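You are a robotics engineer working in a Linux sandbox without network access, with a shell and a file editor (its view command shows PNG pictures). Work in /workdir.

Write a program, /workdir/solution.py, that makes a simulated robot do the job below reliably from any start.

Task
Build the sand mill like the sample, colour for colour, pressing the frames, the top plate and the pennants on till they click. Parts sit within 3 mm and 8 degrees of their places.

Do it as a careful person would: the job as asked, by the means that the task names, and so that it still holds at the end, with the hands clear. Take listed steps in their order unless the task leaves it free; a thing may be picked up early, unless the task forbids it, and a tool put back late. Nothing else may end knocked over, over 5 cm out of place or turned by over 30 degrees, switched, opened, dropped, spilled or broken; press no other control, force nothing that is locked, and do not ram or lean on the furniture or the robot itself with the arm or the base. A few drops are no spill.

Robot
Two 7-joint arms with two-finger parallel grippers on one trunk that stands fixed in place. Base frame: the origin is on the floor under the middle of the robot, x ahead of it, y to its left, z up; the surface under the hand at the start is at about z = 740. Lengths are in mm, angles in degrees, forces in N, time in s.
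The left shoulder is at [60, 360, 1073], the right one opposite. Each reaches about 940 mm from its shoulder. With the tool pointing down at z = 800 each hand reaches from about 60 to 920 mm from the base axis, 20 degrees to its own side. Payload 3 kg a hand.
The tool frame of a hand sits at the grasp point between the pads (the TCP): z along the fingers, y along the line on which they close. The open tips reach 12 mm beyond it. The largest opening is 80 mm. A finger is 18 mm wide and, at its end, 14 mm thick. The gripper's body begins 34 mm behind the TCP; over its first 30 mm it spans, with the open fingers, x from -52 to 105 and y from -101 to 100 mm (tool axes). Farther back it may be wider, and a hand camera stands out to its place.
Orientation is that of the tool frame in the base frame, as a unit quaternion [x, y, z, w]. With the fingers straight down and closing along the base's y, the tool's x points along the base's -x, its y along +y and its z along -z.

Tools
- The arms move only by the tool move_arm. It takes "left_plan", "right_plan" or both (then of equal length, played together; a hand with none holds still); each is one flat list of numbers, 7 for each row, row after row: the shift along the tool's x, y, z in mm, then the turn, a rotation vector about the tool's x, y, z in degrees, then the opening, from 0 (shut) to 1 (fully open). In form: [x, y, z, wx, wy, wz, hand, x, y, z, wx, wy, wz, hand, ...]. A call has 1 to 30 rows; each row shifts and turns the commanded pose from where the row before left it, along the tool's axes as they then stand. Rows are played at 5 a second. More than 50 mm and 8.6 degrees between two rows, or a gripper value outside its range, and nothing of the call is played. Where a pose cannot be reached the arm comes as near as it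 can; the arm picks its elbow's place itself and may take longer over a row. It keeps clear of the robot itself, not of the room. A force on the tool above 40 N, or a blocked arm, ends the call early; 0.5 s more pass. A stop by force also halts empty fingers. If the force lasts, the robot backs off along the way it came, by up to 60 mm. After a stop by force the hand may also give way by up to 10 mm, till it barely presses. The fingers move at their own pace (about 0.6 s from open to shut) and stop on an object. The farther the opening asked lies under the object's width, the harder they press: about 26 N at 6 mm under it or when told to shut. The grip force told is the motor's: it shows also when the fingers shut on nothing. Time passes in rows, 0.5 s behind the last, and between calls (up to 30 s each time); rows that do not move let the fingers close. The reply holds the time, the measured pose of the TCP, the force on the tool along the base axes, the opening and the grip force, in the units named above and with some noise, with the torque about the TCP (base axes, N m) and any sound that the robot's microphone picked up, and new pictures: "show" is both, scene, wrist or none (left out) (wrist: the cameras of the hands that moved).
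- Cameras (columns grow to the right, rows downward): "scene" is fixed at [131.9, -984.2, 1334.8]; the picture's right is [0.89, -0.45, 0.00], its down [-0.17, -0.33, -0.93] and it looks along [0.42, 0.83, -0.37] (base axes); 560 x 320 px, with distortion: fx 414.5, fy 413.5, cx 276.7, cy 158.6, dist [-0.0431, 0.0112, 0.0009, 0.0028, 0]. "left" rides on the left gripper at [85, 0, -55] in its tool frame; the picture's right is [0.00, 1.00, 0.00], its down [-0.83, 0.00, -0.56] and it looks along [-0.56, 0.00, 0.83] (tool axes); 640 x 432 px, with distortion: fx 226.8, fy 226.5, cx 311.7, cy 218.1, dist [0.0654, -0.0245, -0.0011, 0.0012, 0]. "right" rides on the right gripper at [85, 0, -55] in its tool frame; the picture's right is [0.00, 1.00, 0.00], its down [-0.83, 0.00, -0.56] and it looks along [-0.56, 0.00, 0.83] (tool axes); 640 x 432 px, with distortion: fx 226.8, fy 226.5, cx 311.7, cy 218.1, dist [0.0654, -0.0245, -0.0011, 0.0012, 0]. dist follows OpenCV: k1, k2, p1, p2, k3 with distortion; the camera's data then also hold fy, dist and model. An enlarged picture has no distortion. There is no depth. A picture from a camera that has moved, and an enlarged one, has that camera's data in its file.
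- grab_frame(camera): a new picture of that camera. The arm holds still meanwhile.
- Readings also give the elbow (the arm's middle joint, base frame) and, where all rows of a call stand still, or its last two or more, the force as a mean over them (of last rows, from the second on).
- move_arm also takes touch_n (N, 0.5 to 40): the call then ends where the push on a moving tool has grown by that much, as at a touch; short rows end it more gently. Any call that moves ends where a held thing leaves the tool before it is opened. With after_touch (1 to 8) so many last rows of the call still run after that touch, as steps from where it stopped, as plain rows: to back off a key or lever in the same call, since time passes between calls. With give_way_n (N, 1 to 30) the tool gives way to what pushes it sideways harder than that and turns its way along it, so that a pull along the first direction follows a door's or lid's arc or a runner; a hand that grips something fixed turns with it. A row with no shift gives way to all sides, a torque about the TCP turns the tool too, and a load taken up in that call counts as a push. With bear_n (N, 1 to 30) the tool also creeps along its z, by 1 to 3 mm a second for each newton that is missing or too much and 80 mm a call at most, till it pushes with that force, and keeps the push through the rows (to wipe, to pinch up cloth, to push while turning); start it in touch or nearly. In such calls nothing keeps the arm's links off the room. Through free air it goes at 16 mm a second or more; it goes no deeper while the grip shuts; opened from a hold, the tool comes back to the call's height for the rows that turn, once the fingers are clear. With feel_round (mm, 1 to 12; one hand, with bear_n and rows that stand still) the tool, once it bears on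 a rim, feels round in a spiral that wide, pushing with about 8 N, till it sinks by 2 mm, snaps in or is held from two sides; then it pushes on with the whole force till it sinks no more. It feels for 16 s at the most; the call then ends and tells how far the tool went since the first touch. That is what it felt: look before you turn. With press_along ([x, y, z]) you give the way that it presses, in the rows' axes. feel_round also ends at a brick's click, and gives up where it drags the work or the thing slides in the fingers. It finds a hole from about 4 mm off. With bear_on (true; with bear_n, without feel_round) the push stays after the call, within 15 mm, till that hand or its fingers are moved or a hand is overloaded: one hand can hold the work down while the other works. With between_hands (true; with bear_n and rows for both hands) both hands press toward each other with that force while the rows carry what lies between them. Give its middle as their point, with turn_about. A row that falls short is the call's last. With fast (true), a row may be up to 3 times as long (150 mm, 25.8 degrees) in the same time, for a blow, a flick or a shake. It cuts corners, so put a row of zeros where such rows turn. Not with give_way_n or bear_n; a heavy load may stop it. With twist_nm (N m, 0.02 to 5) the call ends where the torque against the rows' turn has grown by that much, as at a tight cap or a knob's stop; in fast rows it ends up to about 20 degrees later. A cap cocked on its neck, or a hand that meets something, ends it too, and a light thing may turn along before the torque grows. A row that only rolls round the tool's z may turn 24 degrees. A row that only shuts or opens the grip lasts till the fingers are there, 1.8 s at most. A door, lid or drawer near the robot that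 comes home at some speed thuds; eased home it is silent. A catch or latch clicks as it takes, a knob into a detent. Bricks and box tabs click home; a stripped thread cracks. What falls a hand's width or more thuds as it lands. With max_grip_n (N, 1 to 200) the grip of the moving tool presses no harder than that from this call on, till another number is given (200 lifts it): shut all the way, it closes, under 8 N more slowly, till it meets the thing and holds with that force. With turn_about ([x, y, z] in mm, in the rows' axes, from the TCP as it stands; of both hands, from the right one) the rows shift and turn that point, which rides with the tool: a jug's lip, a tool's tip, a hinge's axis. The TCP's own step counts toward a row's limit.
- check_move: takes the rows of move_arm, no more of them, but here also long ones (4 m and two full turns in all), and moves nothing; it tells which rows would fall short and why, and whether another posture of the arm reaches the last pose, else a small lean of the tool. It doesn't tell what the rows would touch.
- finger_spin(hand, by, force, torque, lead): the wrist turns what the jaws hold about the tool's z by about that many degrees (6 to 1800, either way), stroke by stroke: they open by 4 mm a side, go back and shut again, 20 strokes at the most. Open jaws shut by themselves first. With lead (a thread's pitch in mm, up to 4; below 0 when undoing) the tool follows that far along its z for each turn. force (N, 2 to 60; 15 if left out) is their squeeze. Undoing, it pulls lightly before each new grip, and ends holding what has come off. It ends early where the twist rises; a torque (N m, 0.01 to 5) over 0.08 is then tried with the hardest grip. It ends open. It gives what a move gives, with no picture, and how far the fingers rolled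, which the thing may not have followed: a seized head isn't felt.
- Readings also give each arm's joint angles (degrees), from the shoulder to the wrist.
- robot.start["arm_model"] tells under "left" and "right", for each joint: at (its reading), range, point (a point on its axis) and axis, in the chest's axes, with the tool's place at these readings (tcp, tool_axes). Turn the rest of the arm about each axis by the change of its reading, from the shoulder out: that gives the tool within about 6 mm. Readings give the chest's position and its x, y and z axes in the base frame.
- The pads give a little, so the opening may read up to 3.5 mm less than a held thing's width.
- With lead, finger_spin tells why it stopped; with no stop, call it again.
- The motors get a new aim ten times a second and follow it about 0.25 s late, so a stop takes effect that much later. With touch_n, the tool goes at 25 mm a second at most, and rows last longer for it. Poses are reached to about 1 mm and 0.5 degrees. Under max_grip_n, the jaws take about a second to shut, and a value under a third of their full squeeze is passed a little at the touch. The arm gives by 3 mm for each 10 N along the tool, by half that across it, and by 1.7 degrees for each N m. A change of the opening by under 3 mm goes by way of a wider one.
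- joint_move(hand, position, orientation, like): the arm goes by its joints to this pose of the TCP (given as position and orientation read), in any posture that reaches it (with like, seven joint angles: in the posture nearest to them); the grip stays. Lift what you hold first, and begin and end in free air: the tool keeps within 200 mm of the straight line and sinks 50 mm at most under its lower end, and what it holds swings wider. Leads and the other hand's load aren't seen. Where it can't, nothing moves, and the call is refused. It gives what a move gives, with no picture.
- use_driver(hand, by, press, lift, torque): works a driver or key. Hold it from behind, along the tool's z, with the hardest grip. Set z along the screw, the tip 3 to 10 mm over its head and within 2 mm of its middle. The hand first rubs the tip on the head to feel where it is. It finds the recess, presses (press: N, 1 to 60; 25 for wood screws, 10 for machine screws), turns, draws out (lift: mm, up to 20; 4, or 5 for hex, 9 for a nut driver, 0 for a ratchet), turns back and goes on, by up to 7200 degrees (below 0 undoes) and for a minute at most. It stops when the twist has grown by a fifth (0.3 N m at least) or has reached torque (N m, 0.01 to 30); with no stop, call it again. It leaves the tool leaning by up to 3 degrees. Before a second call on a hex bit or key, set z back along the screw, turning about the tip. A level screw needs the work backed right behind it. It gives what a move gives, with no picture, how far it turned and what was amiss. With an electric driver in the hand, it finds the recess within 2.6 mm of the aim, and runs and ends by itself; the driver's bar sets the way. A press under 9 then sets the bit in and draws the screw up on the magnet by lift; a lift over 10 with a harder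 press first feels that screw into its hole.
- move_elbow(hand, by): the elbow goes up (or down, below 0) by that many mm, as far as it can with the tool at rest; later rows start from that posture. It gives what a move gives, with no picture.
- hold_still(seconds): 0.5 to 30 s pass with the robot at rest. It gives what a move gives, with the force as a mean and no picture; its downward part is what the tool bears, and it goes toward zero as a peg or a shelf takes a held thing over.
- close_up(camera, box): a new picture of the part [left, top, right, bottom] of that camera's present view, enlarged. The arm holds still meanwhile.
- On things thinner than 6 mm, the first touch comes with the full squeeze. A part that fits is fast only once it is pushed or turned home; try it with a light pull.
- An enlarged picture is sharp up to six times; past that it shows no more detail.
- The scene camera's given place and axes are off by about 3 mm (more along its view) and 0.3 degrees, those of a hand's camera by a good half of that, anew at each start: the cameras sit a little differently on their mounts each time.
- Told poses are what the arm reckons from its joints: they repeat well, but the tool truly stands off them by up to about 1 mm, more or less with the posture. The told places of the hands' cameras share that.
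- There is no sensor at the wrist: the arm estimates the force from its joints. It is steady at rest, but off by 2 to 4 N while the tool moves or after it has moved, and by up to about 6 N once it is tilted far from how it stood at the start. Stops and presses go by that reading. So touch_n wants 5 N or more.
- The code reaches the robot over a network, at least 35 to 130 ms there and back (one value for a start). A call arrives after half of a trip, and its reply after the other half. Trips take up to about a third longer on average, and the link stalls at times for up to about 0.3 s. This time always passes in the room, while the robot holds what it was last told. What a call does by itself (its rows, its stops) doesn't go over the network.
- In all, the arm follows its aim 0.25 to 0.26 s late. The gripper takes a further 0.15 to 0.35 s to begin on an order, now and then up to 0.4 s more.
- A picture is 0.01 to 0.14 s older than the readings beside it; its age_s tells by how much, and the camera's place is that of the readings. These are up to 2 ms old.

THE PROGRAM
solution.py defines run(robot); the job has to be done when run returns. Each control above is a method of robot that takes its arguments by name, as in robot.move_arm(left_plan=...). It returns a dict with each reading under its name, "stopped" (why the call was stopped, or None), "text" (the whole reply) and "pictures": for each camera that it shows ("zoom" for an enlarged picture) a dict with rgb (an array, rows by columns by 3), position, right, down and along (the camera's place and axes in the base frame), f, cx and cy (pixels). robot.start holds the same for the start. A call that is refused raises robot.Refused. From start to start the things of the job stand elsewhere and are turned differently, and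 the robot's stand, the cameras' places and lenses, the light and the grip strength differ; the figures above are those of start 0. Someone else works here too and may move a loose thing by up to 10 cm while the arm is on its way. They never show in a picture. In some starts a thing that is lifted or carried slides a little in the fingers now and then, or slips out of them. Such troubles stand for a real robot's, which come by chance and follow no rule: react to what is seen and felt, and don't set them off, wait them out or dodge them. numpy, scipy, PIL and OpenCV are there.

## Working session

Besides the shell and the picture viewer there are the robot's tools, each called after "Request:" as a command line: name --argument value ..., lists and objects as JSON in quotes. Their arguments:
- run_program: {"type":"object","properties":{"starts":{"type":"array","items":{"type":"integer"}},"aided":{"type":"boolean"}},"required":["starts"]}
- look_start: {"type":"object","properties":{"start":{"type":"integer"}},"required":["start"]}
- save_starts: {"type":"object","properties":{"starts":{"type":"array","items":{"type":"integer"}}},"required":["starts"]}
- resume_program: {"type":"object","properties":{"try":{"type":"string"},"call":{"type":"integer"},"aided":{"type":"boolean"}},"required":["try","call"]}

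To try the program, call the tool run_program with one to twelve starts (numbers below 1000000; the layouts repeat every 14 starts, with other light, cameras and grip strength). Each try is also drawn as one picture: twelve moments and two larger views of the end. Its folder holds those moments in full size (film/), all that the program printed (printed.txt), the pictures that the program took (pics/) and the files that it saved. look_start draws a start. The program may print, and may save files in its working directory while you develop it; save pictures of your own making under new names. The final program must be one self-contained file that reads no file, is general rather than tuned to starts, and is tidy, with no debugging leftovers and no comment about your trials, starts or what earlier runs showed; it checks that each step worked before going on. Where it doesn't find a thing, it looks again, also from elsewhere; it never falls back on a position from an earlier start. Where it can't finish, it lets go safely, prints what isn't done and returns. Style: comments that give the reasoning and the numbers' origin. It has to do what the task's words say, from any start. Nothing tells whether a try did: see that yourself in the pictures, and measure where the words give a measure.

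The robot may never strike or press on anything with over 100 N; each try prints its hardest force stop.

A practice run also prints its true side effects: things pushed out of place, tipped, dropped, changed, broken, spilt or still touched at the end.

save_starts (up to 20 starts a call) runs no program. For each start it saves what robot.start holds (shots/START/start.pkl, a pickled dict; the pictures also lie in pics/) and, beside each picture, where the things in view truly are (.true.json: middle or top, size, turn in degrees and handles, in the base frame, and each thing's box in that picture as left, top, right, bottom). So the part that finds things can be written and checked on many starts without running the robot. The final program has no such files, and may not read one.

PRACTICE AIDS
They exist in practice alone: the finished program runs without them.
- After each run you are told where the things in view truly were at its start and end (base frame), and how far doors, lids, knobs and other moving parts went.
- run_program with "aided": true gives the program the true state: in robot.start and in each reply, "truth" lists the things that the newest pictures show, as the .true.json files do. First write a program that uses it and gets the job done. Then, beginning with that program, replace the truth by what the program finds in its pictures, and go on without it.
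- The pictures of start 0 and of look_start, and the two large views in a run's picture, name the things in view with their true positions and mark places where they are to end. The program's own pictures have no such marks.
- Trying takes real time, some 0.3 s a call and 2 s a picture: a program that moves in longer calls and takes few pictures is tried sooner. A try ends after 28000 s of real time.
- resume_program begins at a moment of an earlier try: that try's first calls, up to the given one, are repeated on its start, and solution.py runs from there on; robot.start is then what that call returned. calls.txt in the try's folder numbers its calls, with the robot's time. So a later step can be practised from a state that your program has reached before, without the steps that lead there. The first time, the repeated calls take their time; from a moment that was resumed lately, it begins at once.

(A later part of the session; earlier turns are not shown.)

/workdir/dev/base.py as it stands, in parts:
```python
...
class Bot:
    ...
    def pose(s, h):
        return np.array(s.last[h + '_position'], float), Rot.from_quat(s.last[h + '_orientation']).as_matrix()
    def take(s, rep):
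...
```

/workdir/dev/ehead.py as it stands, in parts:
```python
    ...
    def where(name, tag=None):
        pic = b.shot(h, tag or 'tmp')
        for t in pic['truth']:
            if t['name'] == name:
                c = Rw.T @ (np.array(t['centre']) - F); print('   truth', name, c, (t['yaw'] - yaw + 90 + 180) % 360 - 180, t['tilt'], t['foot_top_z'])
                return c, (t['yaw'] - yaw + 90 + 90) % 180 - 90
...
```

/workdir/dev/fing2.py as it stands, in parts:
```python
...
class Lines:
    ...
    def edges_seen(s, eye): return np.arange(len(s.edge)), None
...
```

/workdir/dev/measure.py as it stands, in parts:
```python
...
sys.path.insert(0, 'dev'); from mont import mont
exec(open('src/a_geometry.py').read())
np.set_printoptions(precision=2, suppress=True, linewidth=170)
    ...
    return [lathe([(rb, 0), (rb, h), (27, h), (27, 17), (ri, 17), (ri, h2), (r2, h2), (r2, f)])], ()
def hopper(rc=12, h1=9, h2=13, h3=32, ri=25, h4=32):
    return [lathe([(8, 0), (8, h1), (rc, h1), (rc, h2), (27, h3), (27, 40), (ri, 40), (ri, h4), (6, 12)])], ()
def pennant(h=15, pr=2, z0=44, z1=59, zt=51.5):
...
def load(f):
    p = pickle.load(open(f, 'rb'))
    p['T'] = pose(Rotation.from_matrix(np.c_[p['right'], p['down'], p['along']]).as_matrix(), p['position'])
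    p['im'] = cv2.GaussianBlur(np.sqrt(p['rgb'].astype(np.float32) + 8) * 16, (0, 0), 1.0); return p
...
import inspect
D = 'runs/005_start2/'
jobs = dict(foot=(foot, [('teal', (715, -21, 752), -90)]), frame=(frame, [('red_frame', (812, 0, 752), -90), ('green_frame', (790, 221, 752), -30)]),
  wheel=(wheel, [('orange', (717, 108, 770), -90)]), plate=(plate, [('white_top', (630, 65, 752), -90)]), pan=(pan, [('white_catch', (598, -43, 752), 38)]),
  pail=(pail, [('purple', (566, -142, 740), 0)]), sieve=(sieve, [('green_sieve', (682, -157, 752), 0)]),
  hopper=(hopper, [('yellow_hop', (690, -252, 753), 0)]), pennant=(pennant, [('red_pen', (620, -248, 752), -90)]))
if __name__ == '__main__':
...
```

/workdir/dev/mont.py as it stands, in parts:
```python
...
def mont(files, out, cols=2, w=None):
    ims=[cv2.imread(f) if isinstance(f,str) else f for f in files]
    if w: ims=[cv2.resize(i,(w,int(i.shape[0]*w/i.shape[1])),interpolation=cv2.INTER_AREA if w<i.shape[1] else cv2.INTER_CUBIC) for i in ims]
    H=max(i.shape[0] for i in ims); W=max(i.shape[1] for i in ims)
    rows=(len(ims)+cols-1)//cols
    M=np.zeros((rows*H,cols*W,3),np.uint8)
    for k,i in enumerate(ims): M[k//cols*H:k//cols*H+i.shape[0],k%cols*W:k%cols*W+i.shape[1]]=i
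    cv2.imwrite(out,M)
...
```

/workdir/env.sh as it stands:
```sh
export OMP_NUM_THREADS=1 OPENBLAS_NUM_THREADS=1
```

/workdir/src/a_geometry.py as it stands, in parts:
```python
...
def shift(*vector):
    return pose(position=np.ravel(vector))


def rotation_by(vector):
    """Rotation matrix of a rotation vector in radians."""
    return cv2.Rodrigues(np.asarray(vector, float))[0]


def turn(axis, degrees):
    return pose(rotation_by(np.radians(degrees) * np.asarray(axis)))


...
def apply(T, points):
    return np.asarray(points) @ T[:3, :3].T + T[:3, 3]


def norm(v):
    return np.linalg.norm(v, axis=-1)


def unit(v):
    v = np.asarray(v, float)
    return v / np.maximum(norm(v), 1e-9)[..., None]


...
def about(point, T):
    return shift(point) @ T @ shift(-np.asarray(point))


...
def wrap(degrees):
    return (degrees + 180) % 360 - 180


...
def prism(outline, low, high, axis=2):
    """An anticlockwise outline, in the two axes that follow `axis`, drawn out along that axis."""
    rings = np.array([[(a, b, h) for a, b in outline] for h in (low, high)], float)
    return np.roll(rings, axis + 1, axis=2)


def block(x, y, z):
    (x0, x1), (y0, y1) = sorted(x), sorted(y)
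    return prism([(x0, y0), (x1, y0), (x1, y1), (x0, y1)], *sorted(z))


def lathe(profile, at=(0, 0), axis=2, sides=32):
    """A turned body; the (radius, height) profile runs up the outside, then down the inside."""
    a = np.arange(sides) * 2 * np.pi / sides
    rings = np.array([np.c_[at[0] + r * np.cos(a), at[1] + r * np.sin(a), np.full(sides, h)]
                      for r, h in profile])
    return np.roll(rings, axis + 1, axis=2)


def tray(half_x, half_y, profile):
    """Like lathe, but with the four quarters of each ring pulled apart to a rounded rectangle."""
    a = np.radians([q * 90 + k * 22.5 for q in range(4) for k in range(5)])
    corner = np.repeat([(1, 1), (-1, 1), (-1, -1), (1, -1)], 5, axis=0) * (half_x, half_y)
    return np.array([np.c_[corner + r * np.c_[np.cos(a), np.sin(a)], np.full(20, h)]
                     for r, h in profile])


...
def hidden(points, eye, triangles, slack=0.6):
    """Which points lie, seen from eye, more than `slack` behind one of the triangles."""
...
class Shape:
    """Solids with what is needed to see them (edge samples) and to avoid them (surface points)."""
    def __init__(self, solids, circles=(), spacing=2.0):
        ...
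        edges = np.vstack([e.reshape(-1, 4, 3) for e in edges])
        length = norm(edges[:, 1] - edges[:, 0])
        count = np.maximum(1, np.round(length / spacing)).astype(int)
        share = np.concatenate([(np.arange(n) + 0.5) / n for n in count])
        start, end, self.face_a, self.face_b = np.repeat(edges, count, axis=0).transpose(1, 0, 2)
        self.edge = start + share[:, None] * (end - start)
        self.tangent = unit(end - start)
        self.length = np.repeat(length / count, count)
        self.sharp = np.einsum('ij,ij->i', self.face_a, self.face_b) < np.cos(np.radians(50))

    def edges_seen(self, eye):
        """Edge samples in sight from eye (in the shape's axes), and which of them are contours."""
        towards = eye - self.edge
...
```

View /workdir/pics/m1.png

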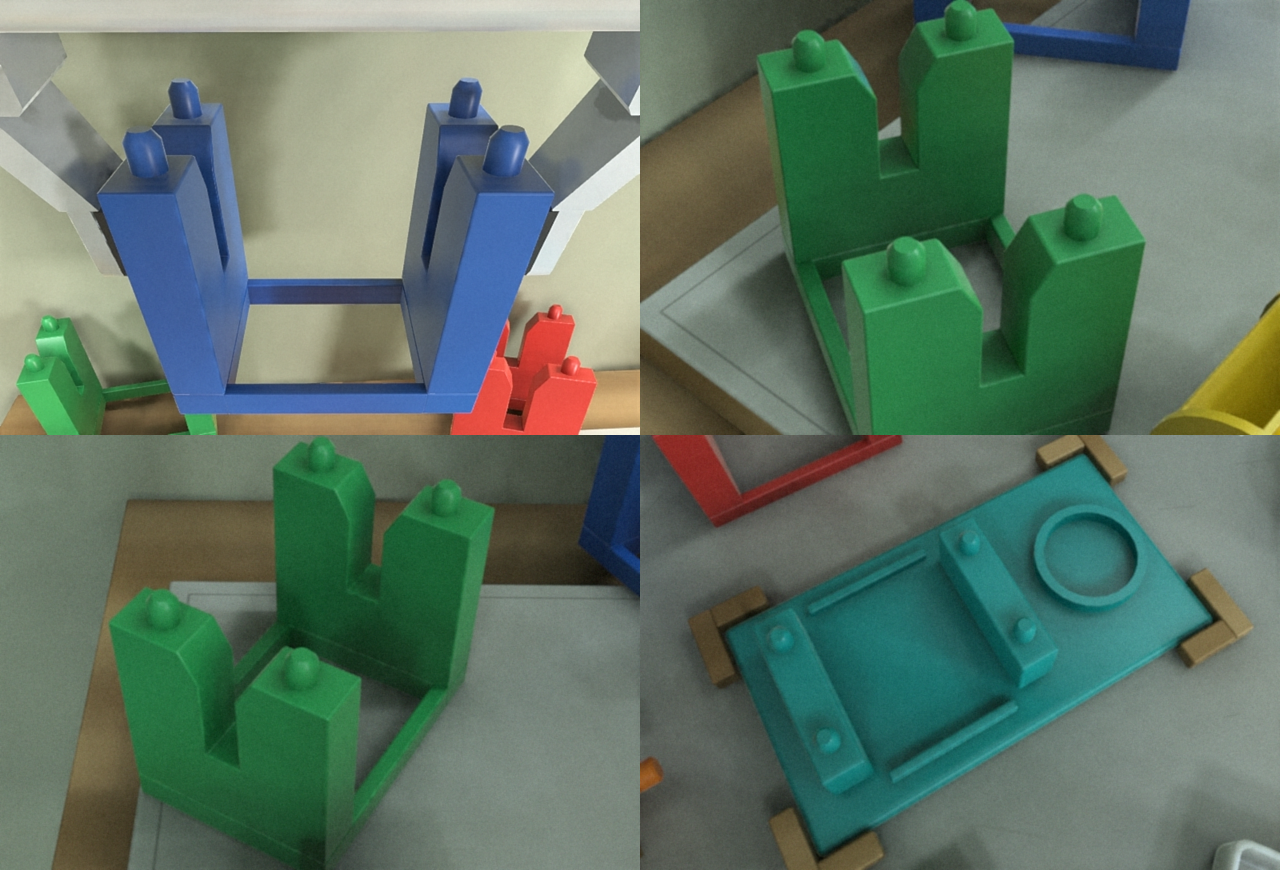

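```bash
cd /workdir
cat > src/c_vision.py <<'E'


# ----------------------------------------------------------------------------------------------
# Seeing
# ----------------------------------------------------------------------------------------------

# Hue, its spread and the least saturation of the toy's plastics.  The table's wood lies between
# orange and yellow, but is duller than both.
PLASTICS = dict(red=(1, 12, 0.45), orange=(22, 9, 0.55), yellow=(46, 11, 0.58), green=(131, 20, 0.3),
                teal=(172, 14, 0.3), blue=(218, 16, 0.3), purple=(272, 22, 0.3), pink=(336, 13, 0.3))

# How far a fit may stray from its guess: along x, y, z, then round them.
FREE = (20, 20, 20, 30, 30, 30)


def ramp(x, low, high):
    return np.clip((x - low) / (high - low), 0, 1)


def sample(image, pixels):
    pixels = np.asarray(pixels, np.float32)
    return cv2.remap(image, pixels[..., 0], pixels[..., 1], cv2.INTER_LINEAR)


class View:
    """A picture without distortion, with the pose of its camera."""

    def __init__(self, picture, camera, gains=1.0, hand=()):
        self.camera, self.eye = camera, camera[:3, 3]
        self.hand = list(hand)                       # (shape, pose) of the fingers in the picture
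        self.focal, self.middle = picture['f'], np.array([picture['cx'], picture['cy']])
        self.rgb = cv2.GaussianBlur((picture['rgb'] * gains).astype(np.float32), (0, 0), 0.9)
        self.size = np.array(self.rgb.shape[1::-1])
        even = np.sqrt(self.rgb + 8)                 # the root evens out grain in light and shade
        self.slopes = [cv2.Sobel(even, -1, 1, 0), cv2.Sobel(even, -1, 0, 1)]
        self.grain = max(0.25, float(np.median(norm(self.slopes[0][::4, ::4]))))
        self.tints = {}

    def project(self, points):
        c = (points - self.eye) @ self.camera[:3, :3]
        return c[..., :2] / np.maximum(c[..., 2:], 5) * self.focal + self.middle

    def ray(self, pixel):
        return unit(self.camera[:3, :3] @ np.r_[(pixel - self.middle) / self.focal, 1])

    def on_level(self, pixel, z):
        ray = self.ray(pixel)
        return self.eye + ray * (z - self.eye[2]) / min(ray[2], -0.05)

    def scale(self, point):
        """Pixels to the mm at that point."""
        return self.focal / np.maximum((point - self.eye) @ self.camera[:3, 2], 20)

    def inside(self, pixels, border=3):
        return ((pixels > border) & (pixels < self.size - 1 - border)).all(axis=-1)

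    def tint(self, colours):
        """How much each pixel looks like one of the colours, from 0 to 1."""
        if colours not in self.tints:
            hue, saturation, value = cv2.split(cv2.cvtColor(self.rgb / 255, cv2.COLOR_RGB2HSV))
            maps = []
            for colour in colours:
                if colour == 'white':
                    maps.append(ramp(saturation, 0.32, 0.2) * ramp(value, 0.12, 0.2))
                elif colour == 'black':
                    maps.append(ramp(value, 0.5, 0.3))
                else:
                    middle, spread, least = PLASTICS[colour]
                    maps.append(ramp(np.abs(wrap(hue - middle)), spread + 2, spread - 2)
                                * ramp(saturation, least - 0.06, least + 0.06))
            self.tints[colours] = np.max(maps, axis=0).astype(np.float32)
        return self.tints[colours]

    def strength(self, slope):
        """Edge strength from 0 to 1; it saturates so that faint white edges count, too."""
        slope = np.maximum(slope - self.grain, 0)
        return slope / (slope + 2 * self.grain)

    def in_sight(self, points, others):
        """Which points are in the picture and not behind the fingers or the other things."""
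        seen = self.inside(self.project(points))
        rays = unit(points - self.eye)
        for shape, T in self.hand + list(others):
            near = seen & (norm(np.cross(rays, apply(T, shape.centre) - self.eye)) < shape.radius)
            if near.any():
                back = inv(T)
                seen[near] = ~hidden(apply(back, points[near]), apply(back, self.eye),
                                     shape.triangles, slack=2.0)
        return seen

    def outline(self, things):
        """Mask of the pixels that these (shape, pose) pairs cover."""
        mask = np.zeros(self.rgb.shape[:2], np.uint8)
        for shape, T in things:
            corners = np.clip(self.project(apply(T, shape.triangles)), -5000, 5000)
            for triangle in np.round(corners * 4).astype(np.int32):
                cv2.fillConvexPoly(mask, triangle, 1, shift=2)
        return mask

    def edges(self, shape, T, others=()):
        """The shape's edge samples that can be seen, and their weights: creases are often faint."""
        index, contour = shape.edges_seen(apply(inv(T), self.eye))
        seen = self.in_sight(apply(T, shape.edge[index]), others)
        return index[seen], (shape.length[index] * np.where(contour, 1, 0.5))[seen]

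    def match(self, points, tangents, colours, reach):
        """Looks up to `reach` pixels across each model edge for the picture's edge.

        Gives the direction of the search, the offset found (pixels) and the edge's strength.
        """
        pixels = self.project(points)
        along = unit(self.project(points + 0.1 * tangents) - pixels).astype(np.float32)
        across = along[:, ::-1] * np.float32([1, -1])
        steps = np.arange(-int(reach) - 3, int(reach) + 4)
        line = pixels[:, None] + steps[:, None] * across[:, None]
        dx, dy = (sample(s, line) for s in self.slopes)
        slope, askew = (norm(dx * d[:, :1, None] + dy * d[:, 1:, None]) for d in (across, along))
        tint = sample(self.tint(colours), line)
        before, peak, after = slope[:, 2:-4], slope[:, 3:-3], slope[:, 4:-2]
        strength = (self.strength(peak - askew[:, 3:-3]) * (peak >= before) * (peak > after)
                    * (0.2 + 0.8 * np.max([tint[:, :-6], tint[:, 3:-3], tint[:, 6:]], axis=0)))
        best = np.arange(len(points)), np.argmax(strength * np.exp(-(steps[3:-3] / reach) ** 2), 1)
        bend = np.minimum((before - 2 * peak + after)[best], -1e-6)
        return across, steps[3:-3][best[1]] + (before - after)[best] / bend / 2, strength[best]


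def fit(views, shape, colours, guess, others=(), freedom=FREE, reaches=(5, 4, 3, 2, 1.2, 0.8, 0.6)):
    """Moves the shape till its edges lie on those of the pictures, looking ever less far (mm)."""
    T, strayed = guess, np.zeros(6)
    prior = np.diag(1 / np.square(np.r_[freedom[:3], np.radians(freedom[3:])]))
    for count, reach in enumerate(reaches):
        if count % 2 == 0:
            chosen = [view.edges(shape, T, others) for view in views]
        centre, rows = apply(T, shape.centre), []
        for view, (index, weight) in zip(views, chosen):
            if len(index) < 5:
                continue
            points, scale = apply(T, shape.edge[index]), view.scale(centre)
            pixels = max(2.5, reach * scale)
            across, offset, strength = view.match(points, shape.tangent[index] @ T[:3, :3].T,
                                                  colours, pixels)
            moved = view.project(points + 0.01 * np.eye(3)[:, None]) - view.project(points)
            by_shift = np.einsum('kij,ij->ik', moved, across) / 0.01 / scale
            rows.append(np.c_[by_shift, np.cross(points - centre, by_shift), offset / scale,
                              weight * strength, np.full(len(index), pixels / scale / 3)])
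        if not rows:
            break
        rows = np.vstack(rows)
        J, (offset, weight, slack), step = rows[:, :6], rows[:, 6:].T, np.zeros(6)
        for _ in range(5):
            # An edge is good to about 0.15 mm over each 10 mm of its length: 4 to the mm.
            w = 4 * weight / (1 + ((offset - J @ step) / slack) ** 2) ** 2
            step = np.linalg.solve(J.T @ (J * w[:, None]) + prior, J.T @ (w * offset) - prior @ strayed)
        strayed += step
        T = shift(step[:3]) @ about(centre, pose(rotation_by(step[3:]))) @ T
    return T


def support(view, shape, colours, T, others=()):
    """The share of the shape's visible edges that the picture shows, or None if few are visible."""
    index, weight = view.edges(shape, T, others)
    if weight.sum() < 25:
        return None
    slack = max(1.3, 0.5 * view.scale(apply(T, shape.centre)))
    _, offset, strength = view.match(apply(T, shape.edge[index]), shape.tangent[index] @ T[:3, :3].T,
                                     colours, 2 * slack)
    return float(np.average(ramp(strength, 0.1, 0.45) * np.exp(-(offset / slack) ** 4), weights=weight))
E
cat > dev/lib.py <<'E'
import sys, glob, pickle, time, os
sys.path.insert(0, '/workdir/dev'); from mont import mont
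for _f in sorted(glob.glob('/workdir/src/*.py')):
    exec(compile(open(_f).read(), _f, 'exec'))
np.set_printoptions(precision=2, suppress=True, linewidth=170)
def told(p): return pose(Rotation.from_matrix(np.c_[p['right'], p['down'], p['along']]).as_matrix(), p['position'])
def draw(view, things, im=None, flip=True):
    im = np.clip(view.rgb[..., ::-1], 0, 255).astype(np.uint8).copy() if im is None else im
    for sh, cols, T, *o in things:
        i, w = view.edges(sh, T, o[0] if o else ())
        if len(i) == 0: continue
        P = apply(T, sh.edge[i]); sl = max(1.3, .5 * view.scale(apply(T, sh.centre)))
        n, d, s = view.match(P, sh.tangent[i] @ T[:3, :3].T, cols, 2 * sl)
        for q, e in zip(view.project(P), (np.abs(d) < sl) & (s > .2)):
            cv2.circle(im, tuple(int(v * 16) for v in q), 14, (255, 0, 0) if e else (255, 0, 255), -1, cv2.LINE_AA, 4)
    return im[::-1, ::-1].copy() if flip else im
E
cat > dev/refit.py <<'E'
exec(open('dev/lib.py').read())
import inspect
surface_points = lambda t, s: t.reshape(-1, 3)
def peg(x, y, z, r, hc, rt, h=6): return lathe([(r, z), (r, z + hc), (rt, z + h)], (x, y), sides=12)
def foot(t=4, x0=-20, top=24, px=29, py=15, bi=23, bo=35, bl=24, rx=44, ri=14.8, ro=17.5, rh=10, ry0=26.3, rw=2.8, rl=20, rz=7.3, pr=3, hc=4, rt=1.9):
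    s = [block((-66, 66), (-36, 36), (0, t)), lathe([(ro, t), (ro, rh), (ri, rh), (ri, t)], (rx, 0))]
    for a in (-1, 1):
        s += [block((x0 + a * bi, x0 + a * bo), (-bl, bl), (t, top)), block((x0 - rl, x0 + rl), (a * ry0, a * (ry0 + rw)), (t, rz))]
        s += [peg(x0 + a * px, b * py, top, pr, hc, rt) for b in (-1, 1)]
    return s, ()
def frame(H=52, wi=23, sw=4.25, sb=25.5, sk=46, st=8, bh=5, bw=4, px=29, py=15, pr=3, hc=4, rt=1.9, L=24):
    o = [(-L, 0), (L, 0), (L, H), (st, H), (sw, sk), (sw, sb), (-sw, sb), (-sw, sk), (-st, H), (-L, H)]
    s = []
    for a in (-1, 1):
        s += [prism(o, *sorted((a * wi, a * 35)), axis=0), block((-wi, wi), (a * L, a * (L - bw)), (0, bh))]
        s += [peg(a * px, b * py, H, pr, hc, rt) for b in (-1, 1)]
    return s, ()
def wheel(ar=3.5, di=18, do=20, pr=17.3, pt=0.8):
    s = [lathe([(ar, -38), (ar, 38)], axis=0, sides=12)] + [lathe([(18, a), (18, b)], axis=0) for a, b in ((-do, -di), (di, do))]
    s += [apply(turn(X, k * 60), block((-di, di), (-pt, pt), (-pr, pr))) for k in range(3)]
    return s, ()
def plate(t=10, qx=44, px=29, py=15, hr=3.4, cr=9.15, pr=3, hc=5.5, rt=1.9, h=8):
    return [block((-54, 54), (-24, 24), (0, t))] + [peg(a * qx, 0, t, pr, hc, rt, h) for a in (-1, 1)], [(a * px, b * py, t, hr, 1) for a in (-1, 1) for b in (-1, 1)] + [(0, 0, t, cr, 1)]
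def pan(r=3.75, w=2, f=3.2, c=1.45, d=.6):
    return [tray(22 - r, 25 - r, [(r - c, 0), (r, c), (r, 16 - d), (r - d, 16), (r - w + d, 16), (r - w, 16 - d), (r - w, f)])], ()
def pail(rb=13, rt=15.5, w=1.5, f=2, ri=11.5, c=.8):
    return [lathe([(rb-c, 0), (rb,c), (rt, 28), (rt - w, 28), (ri, f)])], ()
def sieve(rb=21, h=7, ri=25, h2=9, r2=20.6, f=1.6, H=17):
    return [lathe([(rb, 0), (rb, h), (27, h), (27, H), (ri, H), (ri, h2), (r2, h2), (r2, f)])], ()
def hopper(rs=8, rc=13, h1=9, h2=12, h3=30, ri=25, h4=31):
    return [lathe([(rs, 0), (rs, h1), (rc, h1), (rc, h2), (27, h3), (27, 40), (ri, 40), (ri, h4), (6, 12)])], ()
def pennant(r=8, h=15, pr=2, z0=43.4, z1=59.5, zt=51.5, xt=22):
    return [lathe([(r, 0), (r, h), (pr, h + .1), (pr, 60.5)], sides=20), prism([(z0, pr), (z1, pr), (zt, xt)], -.5, .5, axis=1)], ()
D = 'runs/005_start2/'
jobs = dict(foot=(foot, [('teal', (715, -21, 752), -90, 'teal')]), frame=(frame, [('red_frame', (812, 0, 752), -90, 'red'), ('green_frame', (790, 221, 752), -30, 'green')]),
  wheel=(wheel, [('orange', (717, 108, 770), -90, 'orange')]), plate=(plate, [('white_top', (630, 65, 752), -90, 'white')]), pan=(pan, [('white_catch', (598, -43, 752), 38, 'white')]),
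  pail=(pail, [('purple', (566, -142, 740), 0, 'purple')]), sieve=(sieve, [('green_sieve', (682, -157, 752), 0, 'green')]),
  hopper=(hopper, [('yellow_hop', (690, -252, 753), 0, 'yellow')]), pennant=(pennant, [('red_pen', (620, -248, 752), -90, 'white red')]))
out = []
for name in sys.argv[1:]:
    fn, lst = jobs[name]; par = {k: float(v.default) for k, v in inspect.signature(fn).parameters.items()}
    V = []
    for pre, c, y, col in lst:
        for f in sorted(glob.glob(D + pre + '*.pkl')):
            p = pickle.load(open(f, 'rb')); V.append([View(p, told(p)), shift(c) @ turn(Z, y), tuple(col.split())])
    def cost(sh, R):
        c = 0
        for v, T, col in V:
            i, w = v.edges(sh, T); k = v.scale(T[:3, 3]); n, d, s = v.match(apply(T, sh.edge[i]), sh.tangent[i] @ T[:3, :3].T, col, max(2.5, R * k * 1.5))
            c -= np.average(s * np.exp(-2 * (d / k / R) ** 2), weights=w)
        return c
    for R, step in ((2, .5), (1.2, .3), (1, .3), (.8, .2), (.6, .1), (.5, .1)):
        sh = Shape(*fn(**par))
        for v in V: v[1] = fit([v[0]], sh, v[2], v[1], freedom=(20, 20, 20, .3, .3, 30), **({} if R == 2 else dict(reaches=(1.5, 1, .8, .6))))
        for k in par:
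            cs = []
            for dlt in (0, -1, 1, -2, 2, -4, 4):
                if abs(par[k] + dlt * step) < 0.3: continue
                try: s2 = Shape(*fn(**{**par, k: par[k] + dlt * step + 1e-3}))
                except Exception: continue
                cs.append((cost(s2, R) + 1e-3 * abs(dlt), dlt))
            par[k] += min(cs)[1] * step
    sh = Shape(*fn(**par)); print(name, {k: round(v, 2) for k, v in par.items()})
    print('   ', *[f'{v[1][:3, 3].round(1)} {support(v[0], sh, v[2], v[1]):.2f}' for v in V], V[0][0].grain)
    out += [draw(v, [(sh, col, T)]) for v, T, col in (V[0], V[-1])]
mont(out, 'pics/m1.png', 4 if len(out) > 6 else 2, 420 if len(out) > 6 else 640)
E
. ./env.sh; time python dev/refit.py foot frame wheel plate pan pail sieve hopper pennant
```

```text
foot {'t': 3.7, 'x0': -20.0, 'top': 23.1, 'px': 29.1, 'py': 15.0, 'bi': 23.2, 'bo': 35.0, 'bl': 23.8, 'rx': 43.9, 'ri': 14.7, 'ro': 17.5, 'rh': 9.8, 'ry0': 26.3, 'rw': 2.8, 'rl': 19.7, 'rz': 6.8, 'pr': 2.9, 'hc': 3.2, 'rt': 1.8}
    [717.5 -19.5 753.4] 0.75 [717.5 -20.6 753.4] 0.78 [716.8 -18.  754. ] 0.71 [716.8 -18.4 753. ] 0.73 0.45876345038414
frame {'H': 52.0, 'wi': 23.2, 'sw': 4.25, 'sb': 25.4, 'sk': 45.7, 'st': 8.0, 'bh': 6.1, 'bw': 4.0, 'px': 29.1, 'py': 15.1, 'pr': 3.0, 'hc': 4.9, 'rt': 2.0, 'L': 24.0}
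    [814.8  -0.5 752.4] 0.91 [814.4   2.2 753.1] 0.82 [814.1   2.3 752.2] 0.86 [792.3 220.7 752.9] 0.86 [792.3 223.1 752.5] 0.88 [791.8 223.2 752.2] 0.84 [790.7 224.8 752.9] 0.91 0.4251168668270111
wheel {'ar': 3.4, 'di': 18.3, 'do': 20.3, 'pr': 17.3, 'pt': 0.8}
    [718.5 108.6 772.2] 0.90 [717.5 110.  773. ] 0.91 [718.8 110.  772.8] 0.81 0.41248008608818054
plate {'t': 10.0, 'qx': 44.0, 'px': 29.1, 'py': 15.1, 'hr': 3.3, 'cr': 9.15, 'pr': 3.0, 'hc': 4.8, 'rt': 1.9, 'h': 5.9}
    [632.1  64.  752.5] 0.94 [631.6  66.9 753.2] 0.92 [631.6  66.9 752.9] 0.85 0.383932888507843
pan {'r': 4.15, 'w': 2.0, 'f': 3.3, 'c': 1.45, 'd': 0.6}
    [600.  -42.9 753.7] 0.94 [599.2 -41.2 753.7] 0.97 [597.9 -42.4 753.4] 0.55 0.33689695596694946
pail {'rb': 12.0, 'rt': 15.5, 'w': 1.6, 'f': 5.9, 'ri': 12.0, 'c': 0.5}
    [ 561.2 -143.1  742.4] 0.73 [ 566.9 -143.4  739.6] 0.87 [ 565.1 -144.3  742.2] 0.75 0.25
sieve {'rb': 20.4, 'h': 6.9, 'ri': 25.0, 'h2': 9.0, 'r2': 20.6, 'f': 2.1, 'H': 17.0}
    [ 684.  -158.5  749.8] 0.95 [ 683.  -158.6  749.2] 0.92 [ 684.3 -157.6  749.6] 0.93 0.25
hopper {'rs': 2.7, 'rc': 13.0, 'h1': 9.4, 'h2': 12.1, 'h3': 30.0, 'ri': 24.9, 'h4': 31.0}
    [ 692.4 -253.3  751.5] 0.85 [ 691.3 -253.5  750.4] 0.96 [ 692.  -253.4  750.8] 0.93 0.2728058695793152
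pennant {'r': 8.0, 'h': 15.0, 'pr': 2.0, 'z0': 43.2, 'z1': 59.6, 'zt': 51.5, 'xt': 22.2}
    [ 623.  -249.4  749.5] 0.94 [ 621.1 -249.8  749.2] 0.91 [ 622.4 -248.4  749.4] 0.87 0.25
real	1m39.991s
user	1m39.256s
sys	0m0.429s
```

View /workdir/pics/m1.png

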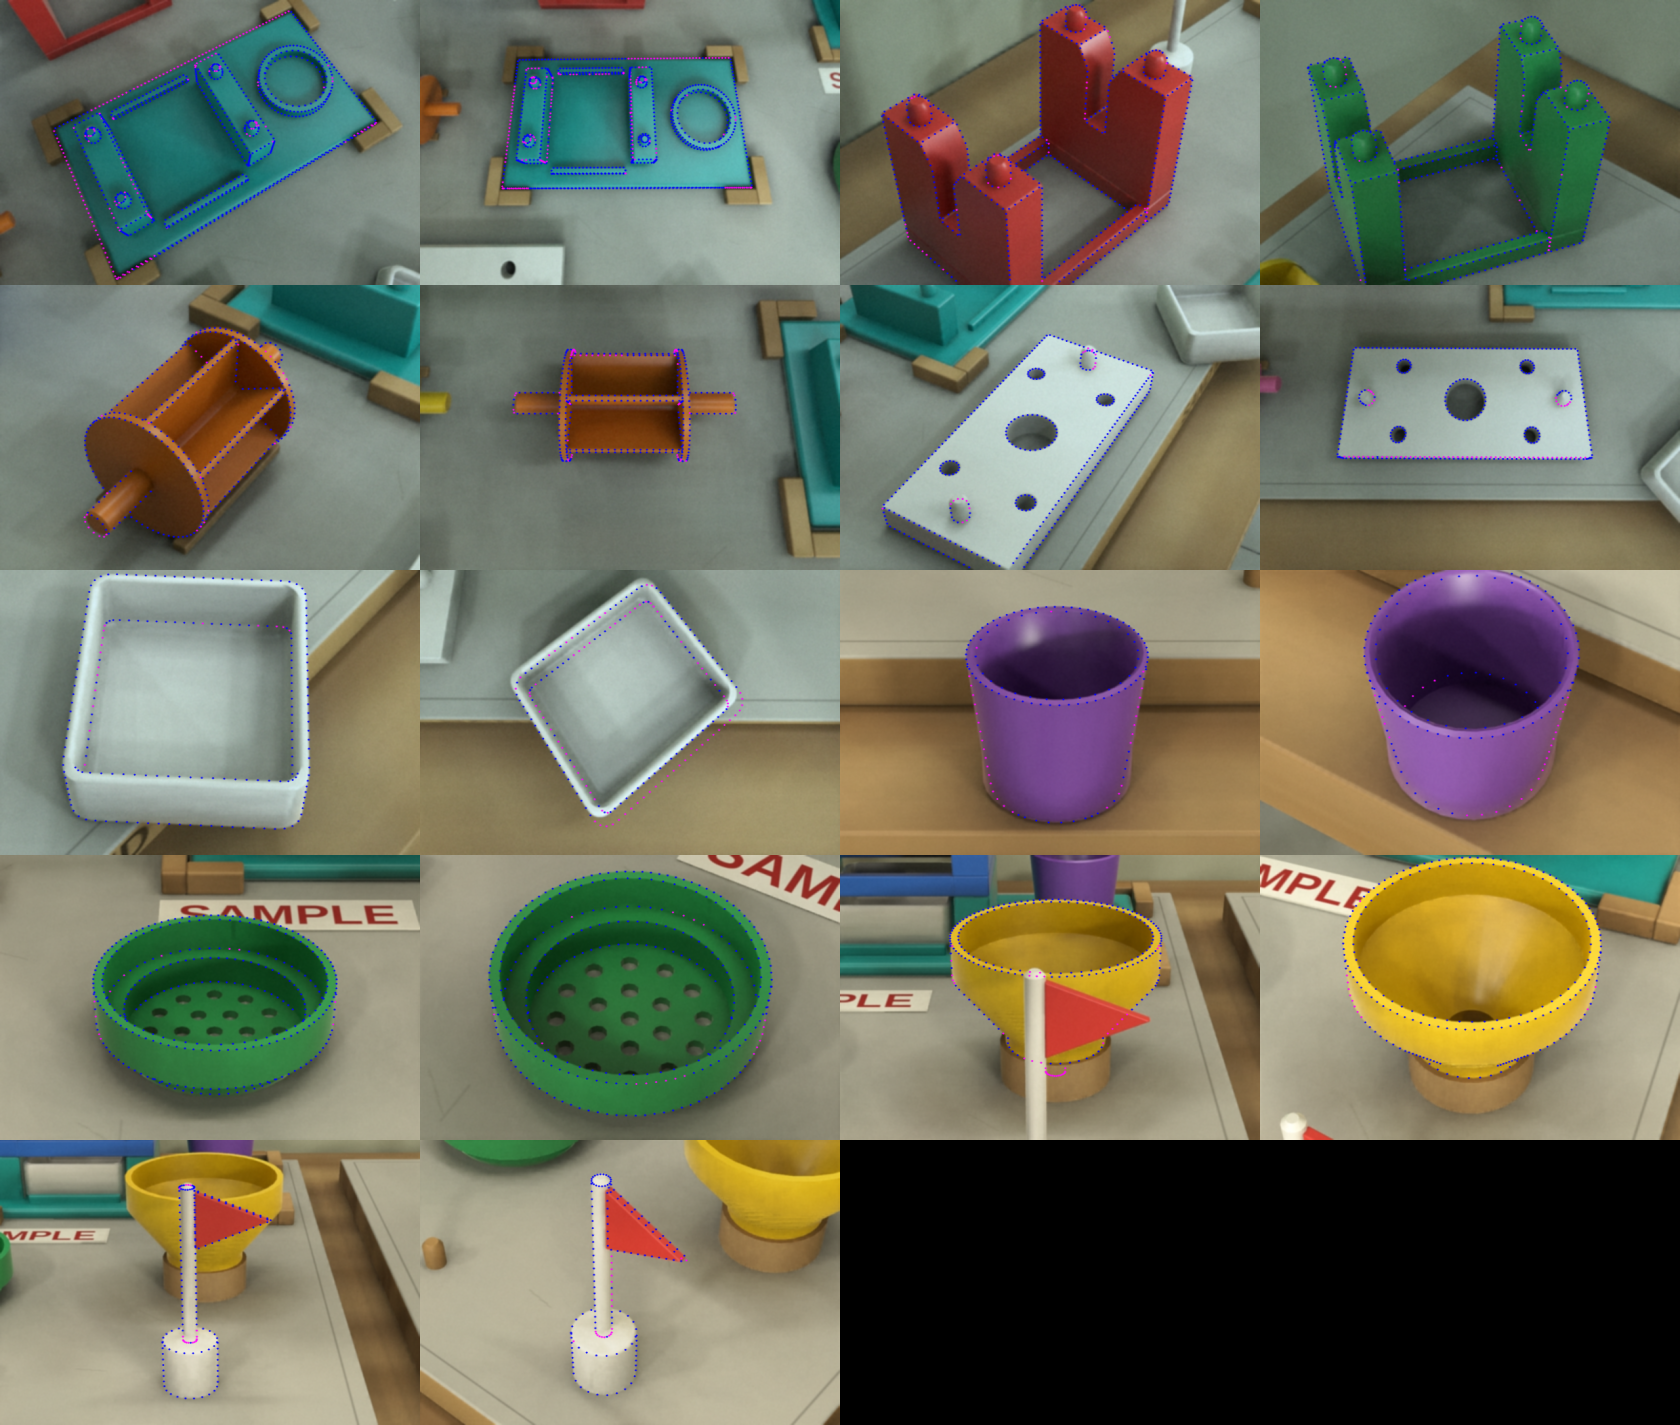

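```bash
cd /workdir && . ./env.sh && python - <<'E'
s=open('dev/refit.py').read()
s=s.replace("def pail(rb=13, rt=15.5, w=1.5, f=2, ri=11.5, c=.8):","def pail(rb=14, rt=15.5, w=1.6, f=2.5, ri=12.4, c=.8):")
s=s.replace("def foot(t=4,","def foot(bv=.5, cr=1.5, t=4,").replace("s = [block((-66, 66), (-36, 36), (0, t)),","s = [tray(66 - cr, 36 - cr, [(cr - bv, 0), (cr, bv), (cr, t - bv), (cr - bv, t)]),")
s=s.replace("for R, step in ((2, .5), (1.2, .3),","for R, step in ((2, .1), (1.2, .15),").replace("(1, .3), (.8, .2)","(1, .1), (.8, .1)")
open('dev/refit.py','w').write(s)
E
python dev/refit.py foot pail
```

```text
foot {'bv': 0.7, 'cr': 2.4, 't': 4.3, 'x0': -20.0, 'top': 23.35, 'px': 29.15, 'py': 15.2, 'bi': 23.15, 'bo': 35.0, 'bl': 23.8, 'rx': 44.0, 'ri': 14.7, 'ro': 17.6, 'rh': 10.05, 'ry0': 26.5, 'rw': 2.75, 'rl': 19.75, 'rz': 7.2, 'pr': 3.0, 'hc': 4.4, 'rt': 1.25}
    [717.2 -19.5 753.4] 0.82 [717.4 -20.6 753.1] 0.85 [716.5 -17.9 754.2] 0.77 [716.7 -18.  752.7] 0.76 0.45876345038414
pail {'rb': 12.9, 'rt': 15.4, 'w': 1.6, 'f': 2.6, 'ri': 12.3, 'c': 1.5}
    [ 560.4 -143.1  743. ] 0.73 [ 567.1 -143.2  739.9] 0.90 [ 564.4 -144.6  743.2] 0.68 0.25
```

View /workdir/pics/m1.png

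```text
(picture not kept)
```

```bash
cd /workdir && . ./env.sh && python - <<'E'
s=open('src/c_vision.py').read()
s=s.replace("""        steps = np.arange(-int(reach) - 3, int(reach) + 4)
""","""        steps = np.arange(-int(reach) - 1, int(reach) + 2)
""")
old=s[s.index("        tint = sample(self.tint(colours), line)"):s.index("def fit(")]
new='''        before, peak, after = slope[:, :-2], slope[:, 1:-1], slope[:, 2:]
        beside = across[:, None] * max(2.5, 1.5 * self.scale(points[0]))   # rims shine; look past them
        tint = np.max([sample(self.tint(colours), line[:, 1:-1] + k * beside) for k in (-1, 0, 1)], 0)
        strength = (self.strength(peak - askew[:, 1:-1]) * (peak >= before) * (peak > after)
                    * (0.2 + 0.8 * tint))
        best = np.arange(len(points)), np.argmax(strength * np.exp(-(steps[1:-1] / reach) ** 2), 1)
        bend = np.minimum((before - 2 * peak + after)[best], -1e-6)
        return across, steps[1:-1][best[1]] + (before - after)[best] / bend / 2, strength[best]


'''
s=s.replace(old,new); open('src/c_vision.py','w').write(s)
s=open('src/a_geometry.py').read()
s=s.replace("""np.cos(np.radians(50))
""","""np.cos(np.radians(50))
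        # Moulded edges are rounded by about 0.5 mm, so they show a little inside the sharp corner.
        self.edge -= 0.15 * unit(self.face_a + self.face_b) * self.sharp[:, None]
""")
open('src/a_geometry.py','w').write(s)
s=open('dev/refit.py').read()
s=s.replace("def foot(bv=.5, cr=1.5, t=4, x0=-20, top=24, px=29, py=15, bi=23, bo=35, bl=24, rx=44,","def foot(hx=65.7, hy=35.8, bv=.7, cr=2, t=4.3, top=23.7, ").replace("s = [tray(66 - cr, 36 - cr,","x0, px, py, bi, bo, bl, rx = -20, 29, 15, 23, 35, 24, 44\n    s = [tray(hx - cr, hy - cr,")
s=s.replace("def pail(rb=14, rt=15.5, w=1.6, f=2.5, ri=12.4, c=.8):","def pail(rb=13.5, rt=15.4, w=1.6, f=2.5, ri=12.2, c=1):")
s=s.replace("def hopper(rs=8, rc","def hopper(rc").replace("(rs, 0), (rs, h1)","(8, 0), (8, h1)")
open('dev/refit.py','w').write(s)
E
python dev/refit.py frame wheel plate pan sieve hopper pennant | grep '{'; python dev/refit.py foot pail
```

```text
frame {'H': 52.0, 'wi': 23.0, 'sw': 4.15, 'sb': 25.4, 'sk': 45.4, 'st': 7.9, 'bh': 6.3, 'bw': 4.15, 'px': 28.95, 'py': 15.0, 'pr': 3.1, 'hc': 3.6, 'rt': 1.9, 'L': 24.0}
wheel {'ar': 3.4, 'di': 18.0, 'do': 20.1, 'pr': 17.1, 'pt': 0.9}
plate {'t': 10.0, 'qx': 43.95, 'px': 29.0, 'py': 15.0, 'hr': 3.2, 'cr': 9.05, 'pr': 3.1, 'hc': 5.7, 'rt': 2.0, 'h': 8.2}
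pan {'r': 3.95, 'w': 2.0, 'f': 3.2, 'c': 1.45, 'd': 0.6}
sieve {'rb': 20.5, 'h': 6.6, 'ri': 24.8, 'h2': 8.9, 'r2': 20.5, 'f': 1.95, 'H': 17.0}
hopper {'rc': 13.1, 'h1': 8.9, 'h2': 12.55, 'h3': 30.0, 'ri': 24.8, 'h4': 31.0}
pennant {'r': 8.1, 'h': 15.0, 'pr': 2.0, 'z0': 42.95, 'z1': 59.5, 'zt': 51.6, 'xt': 21.7}
foot {'hx': 66.1, 'hy': 35.8, 'bv': 0.55, 'cr': 1.8, 't': 4.5, 'top': 23.7, 'ri': 14.55, 'ro': 17.75, 'rh': 10.5, 'ry0': 26.45, 'rw': 2.95, 'rl': 19.8, 'rz': 7.65, 'pr': 3.15, 'hc': 4.0, 'rt': 1.9}
    [717.3 -19.8 752.5] 0.81 [717.3 -20.5 753. ] 0.85 [715.3 -18.  754.4] 0.65 [716.6 -18.3 752.9] 0.76 0.45876345038414
pail {'rb': 13.1, 'rt': 15.5, 'w': 1.6, 'f': 2.55, 'ri': 12.35, 'c': 1.5}
    [ 560.9 -143.   742.8] 0.89 [ 566.7 -143.4  741.1] 0.87 [ 564.3 -144.7  743.2] 0.87 0.25
```

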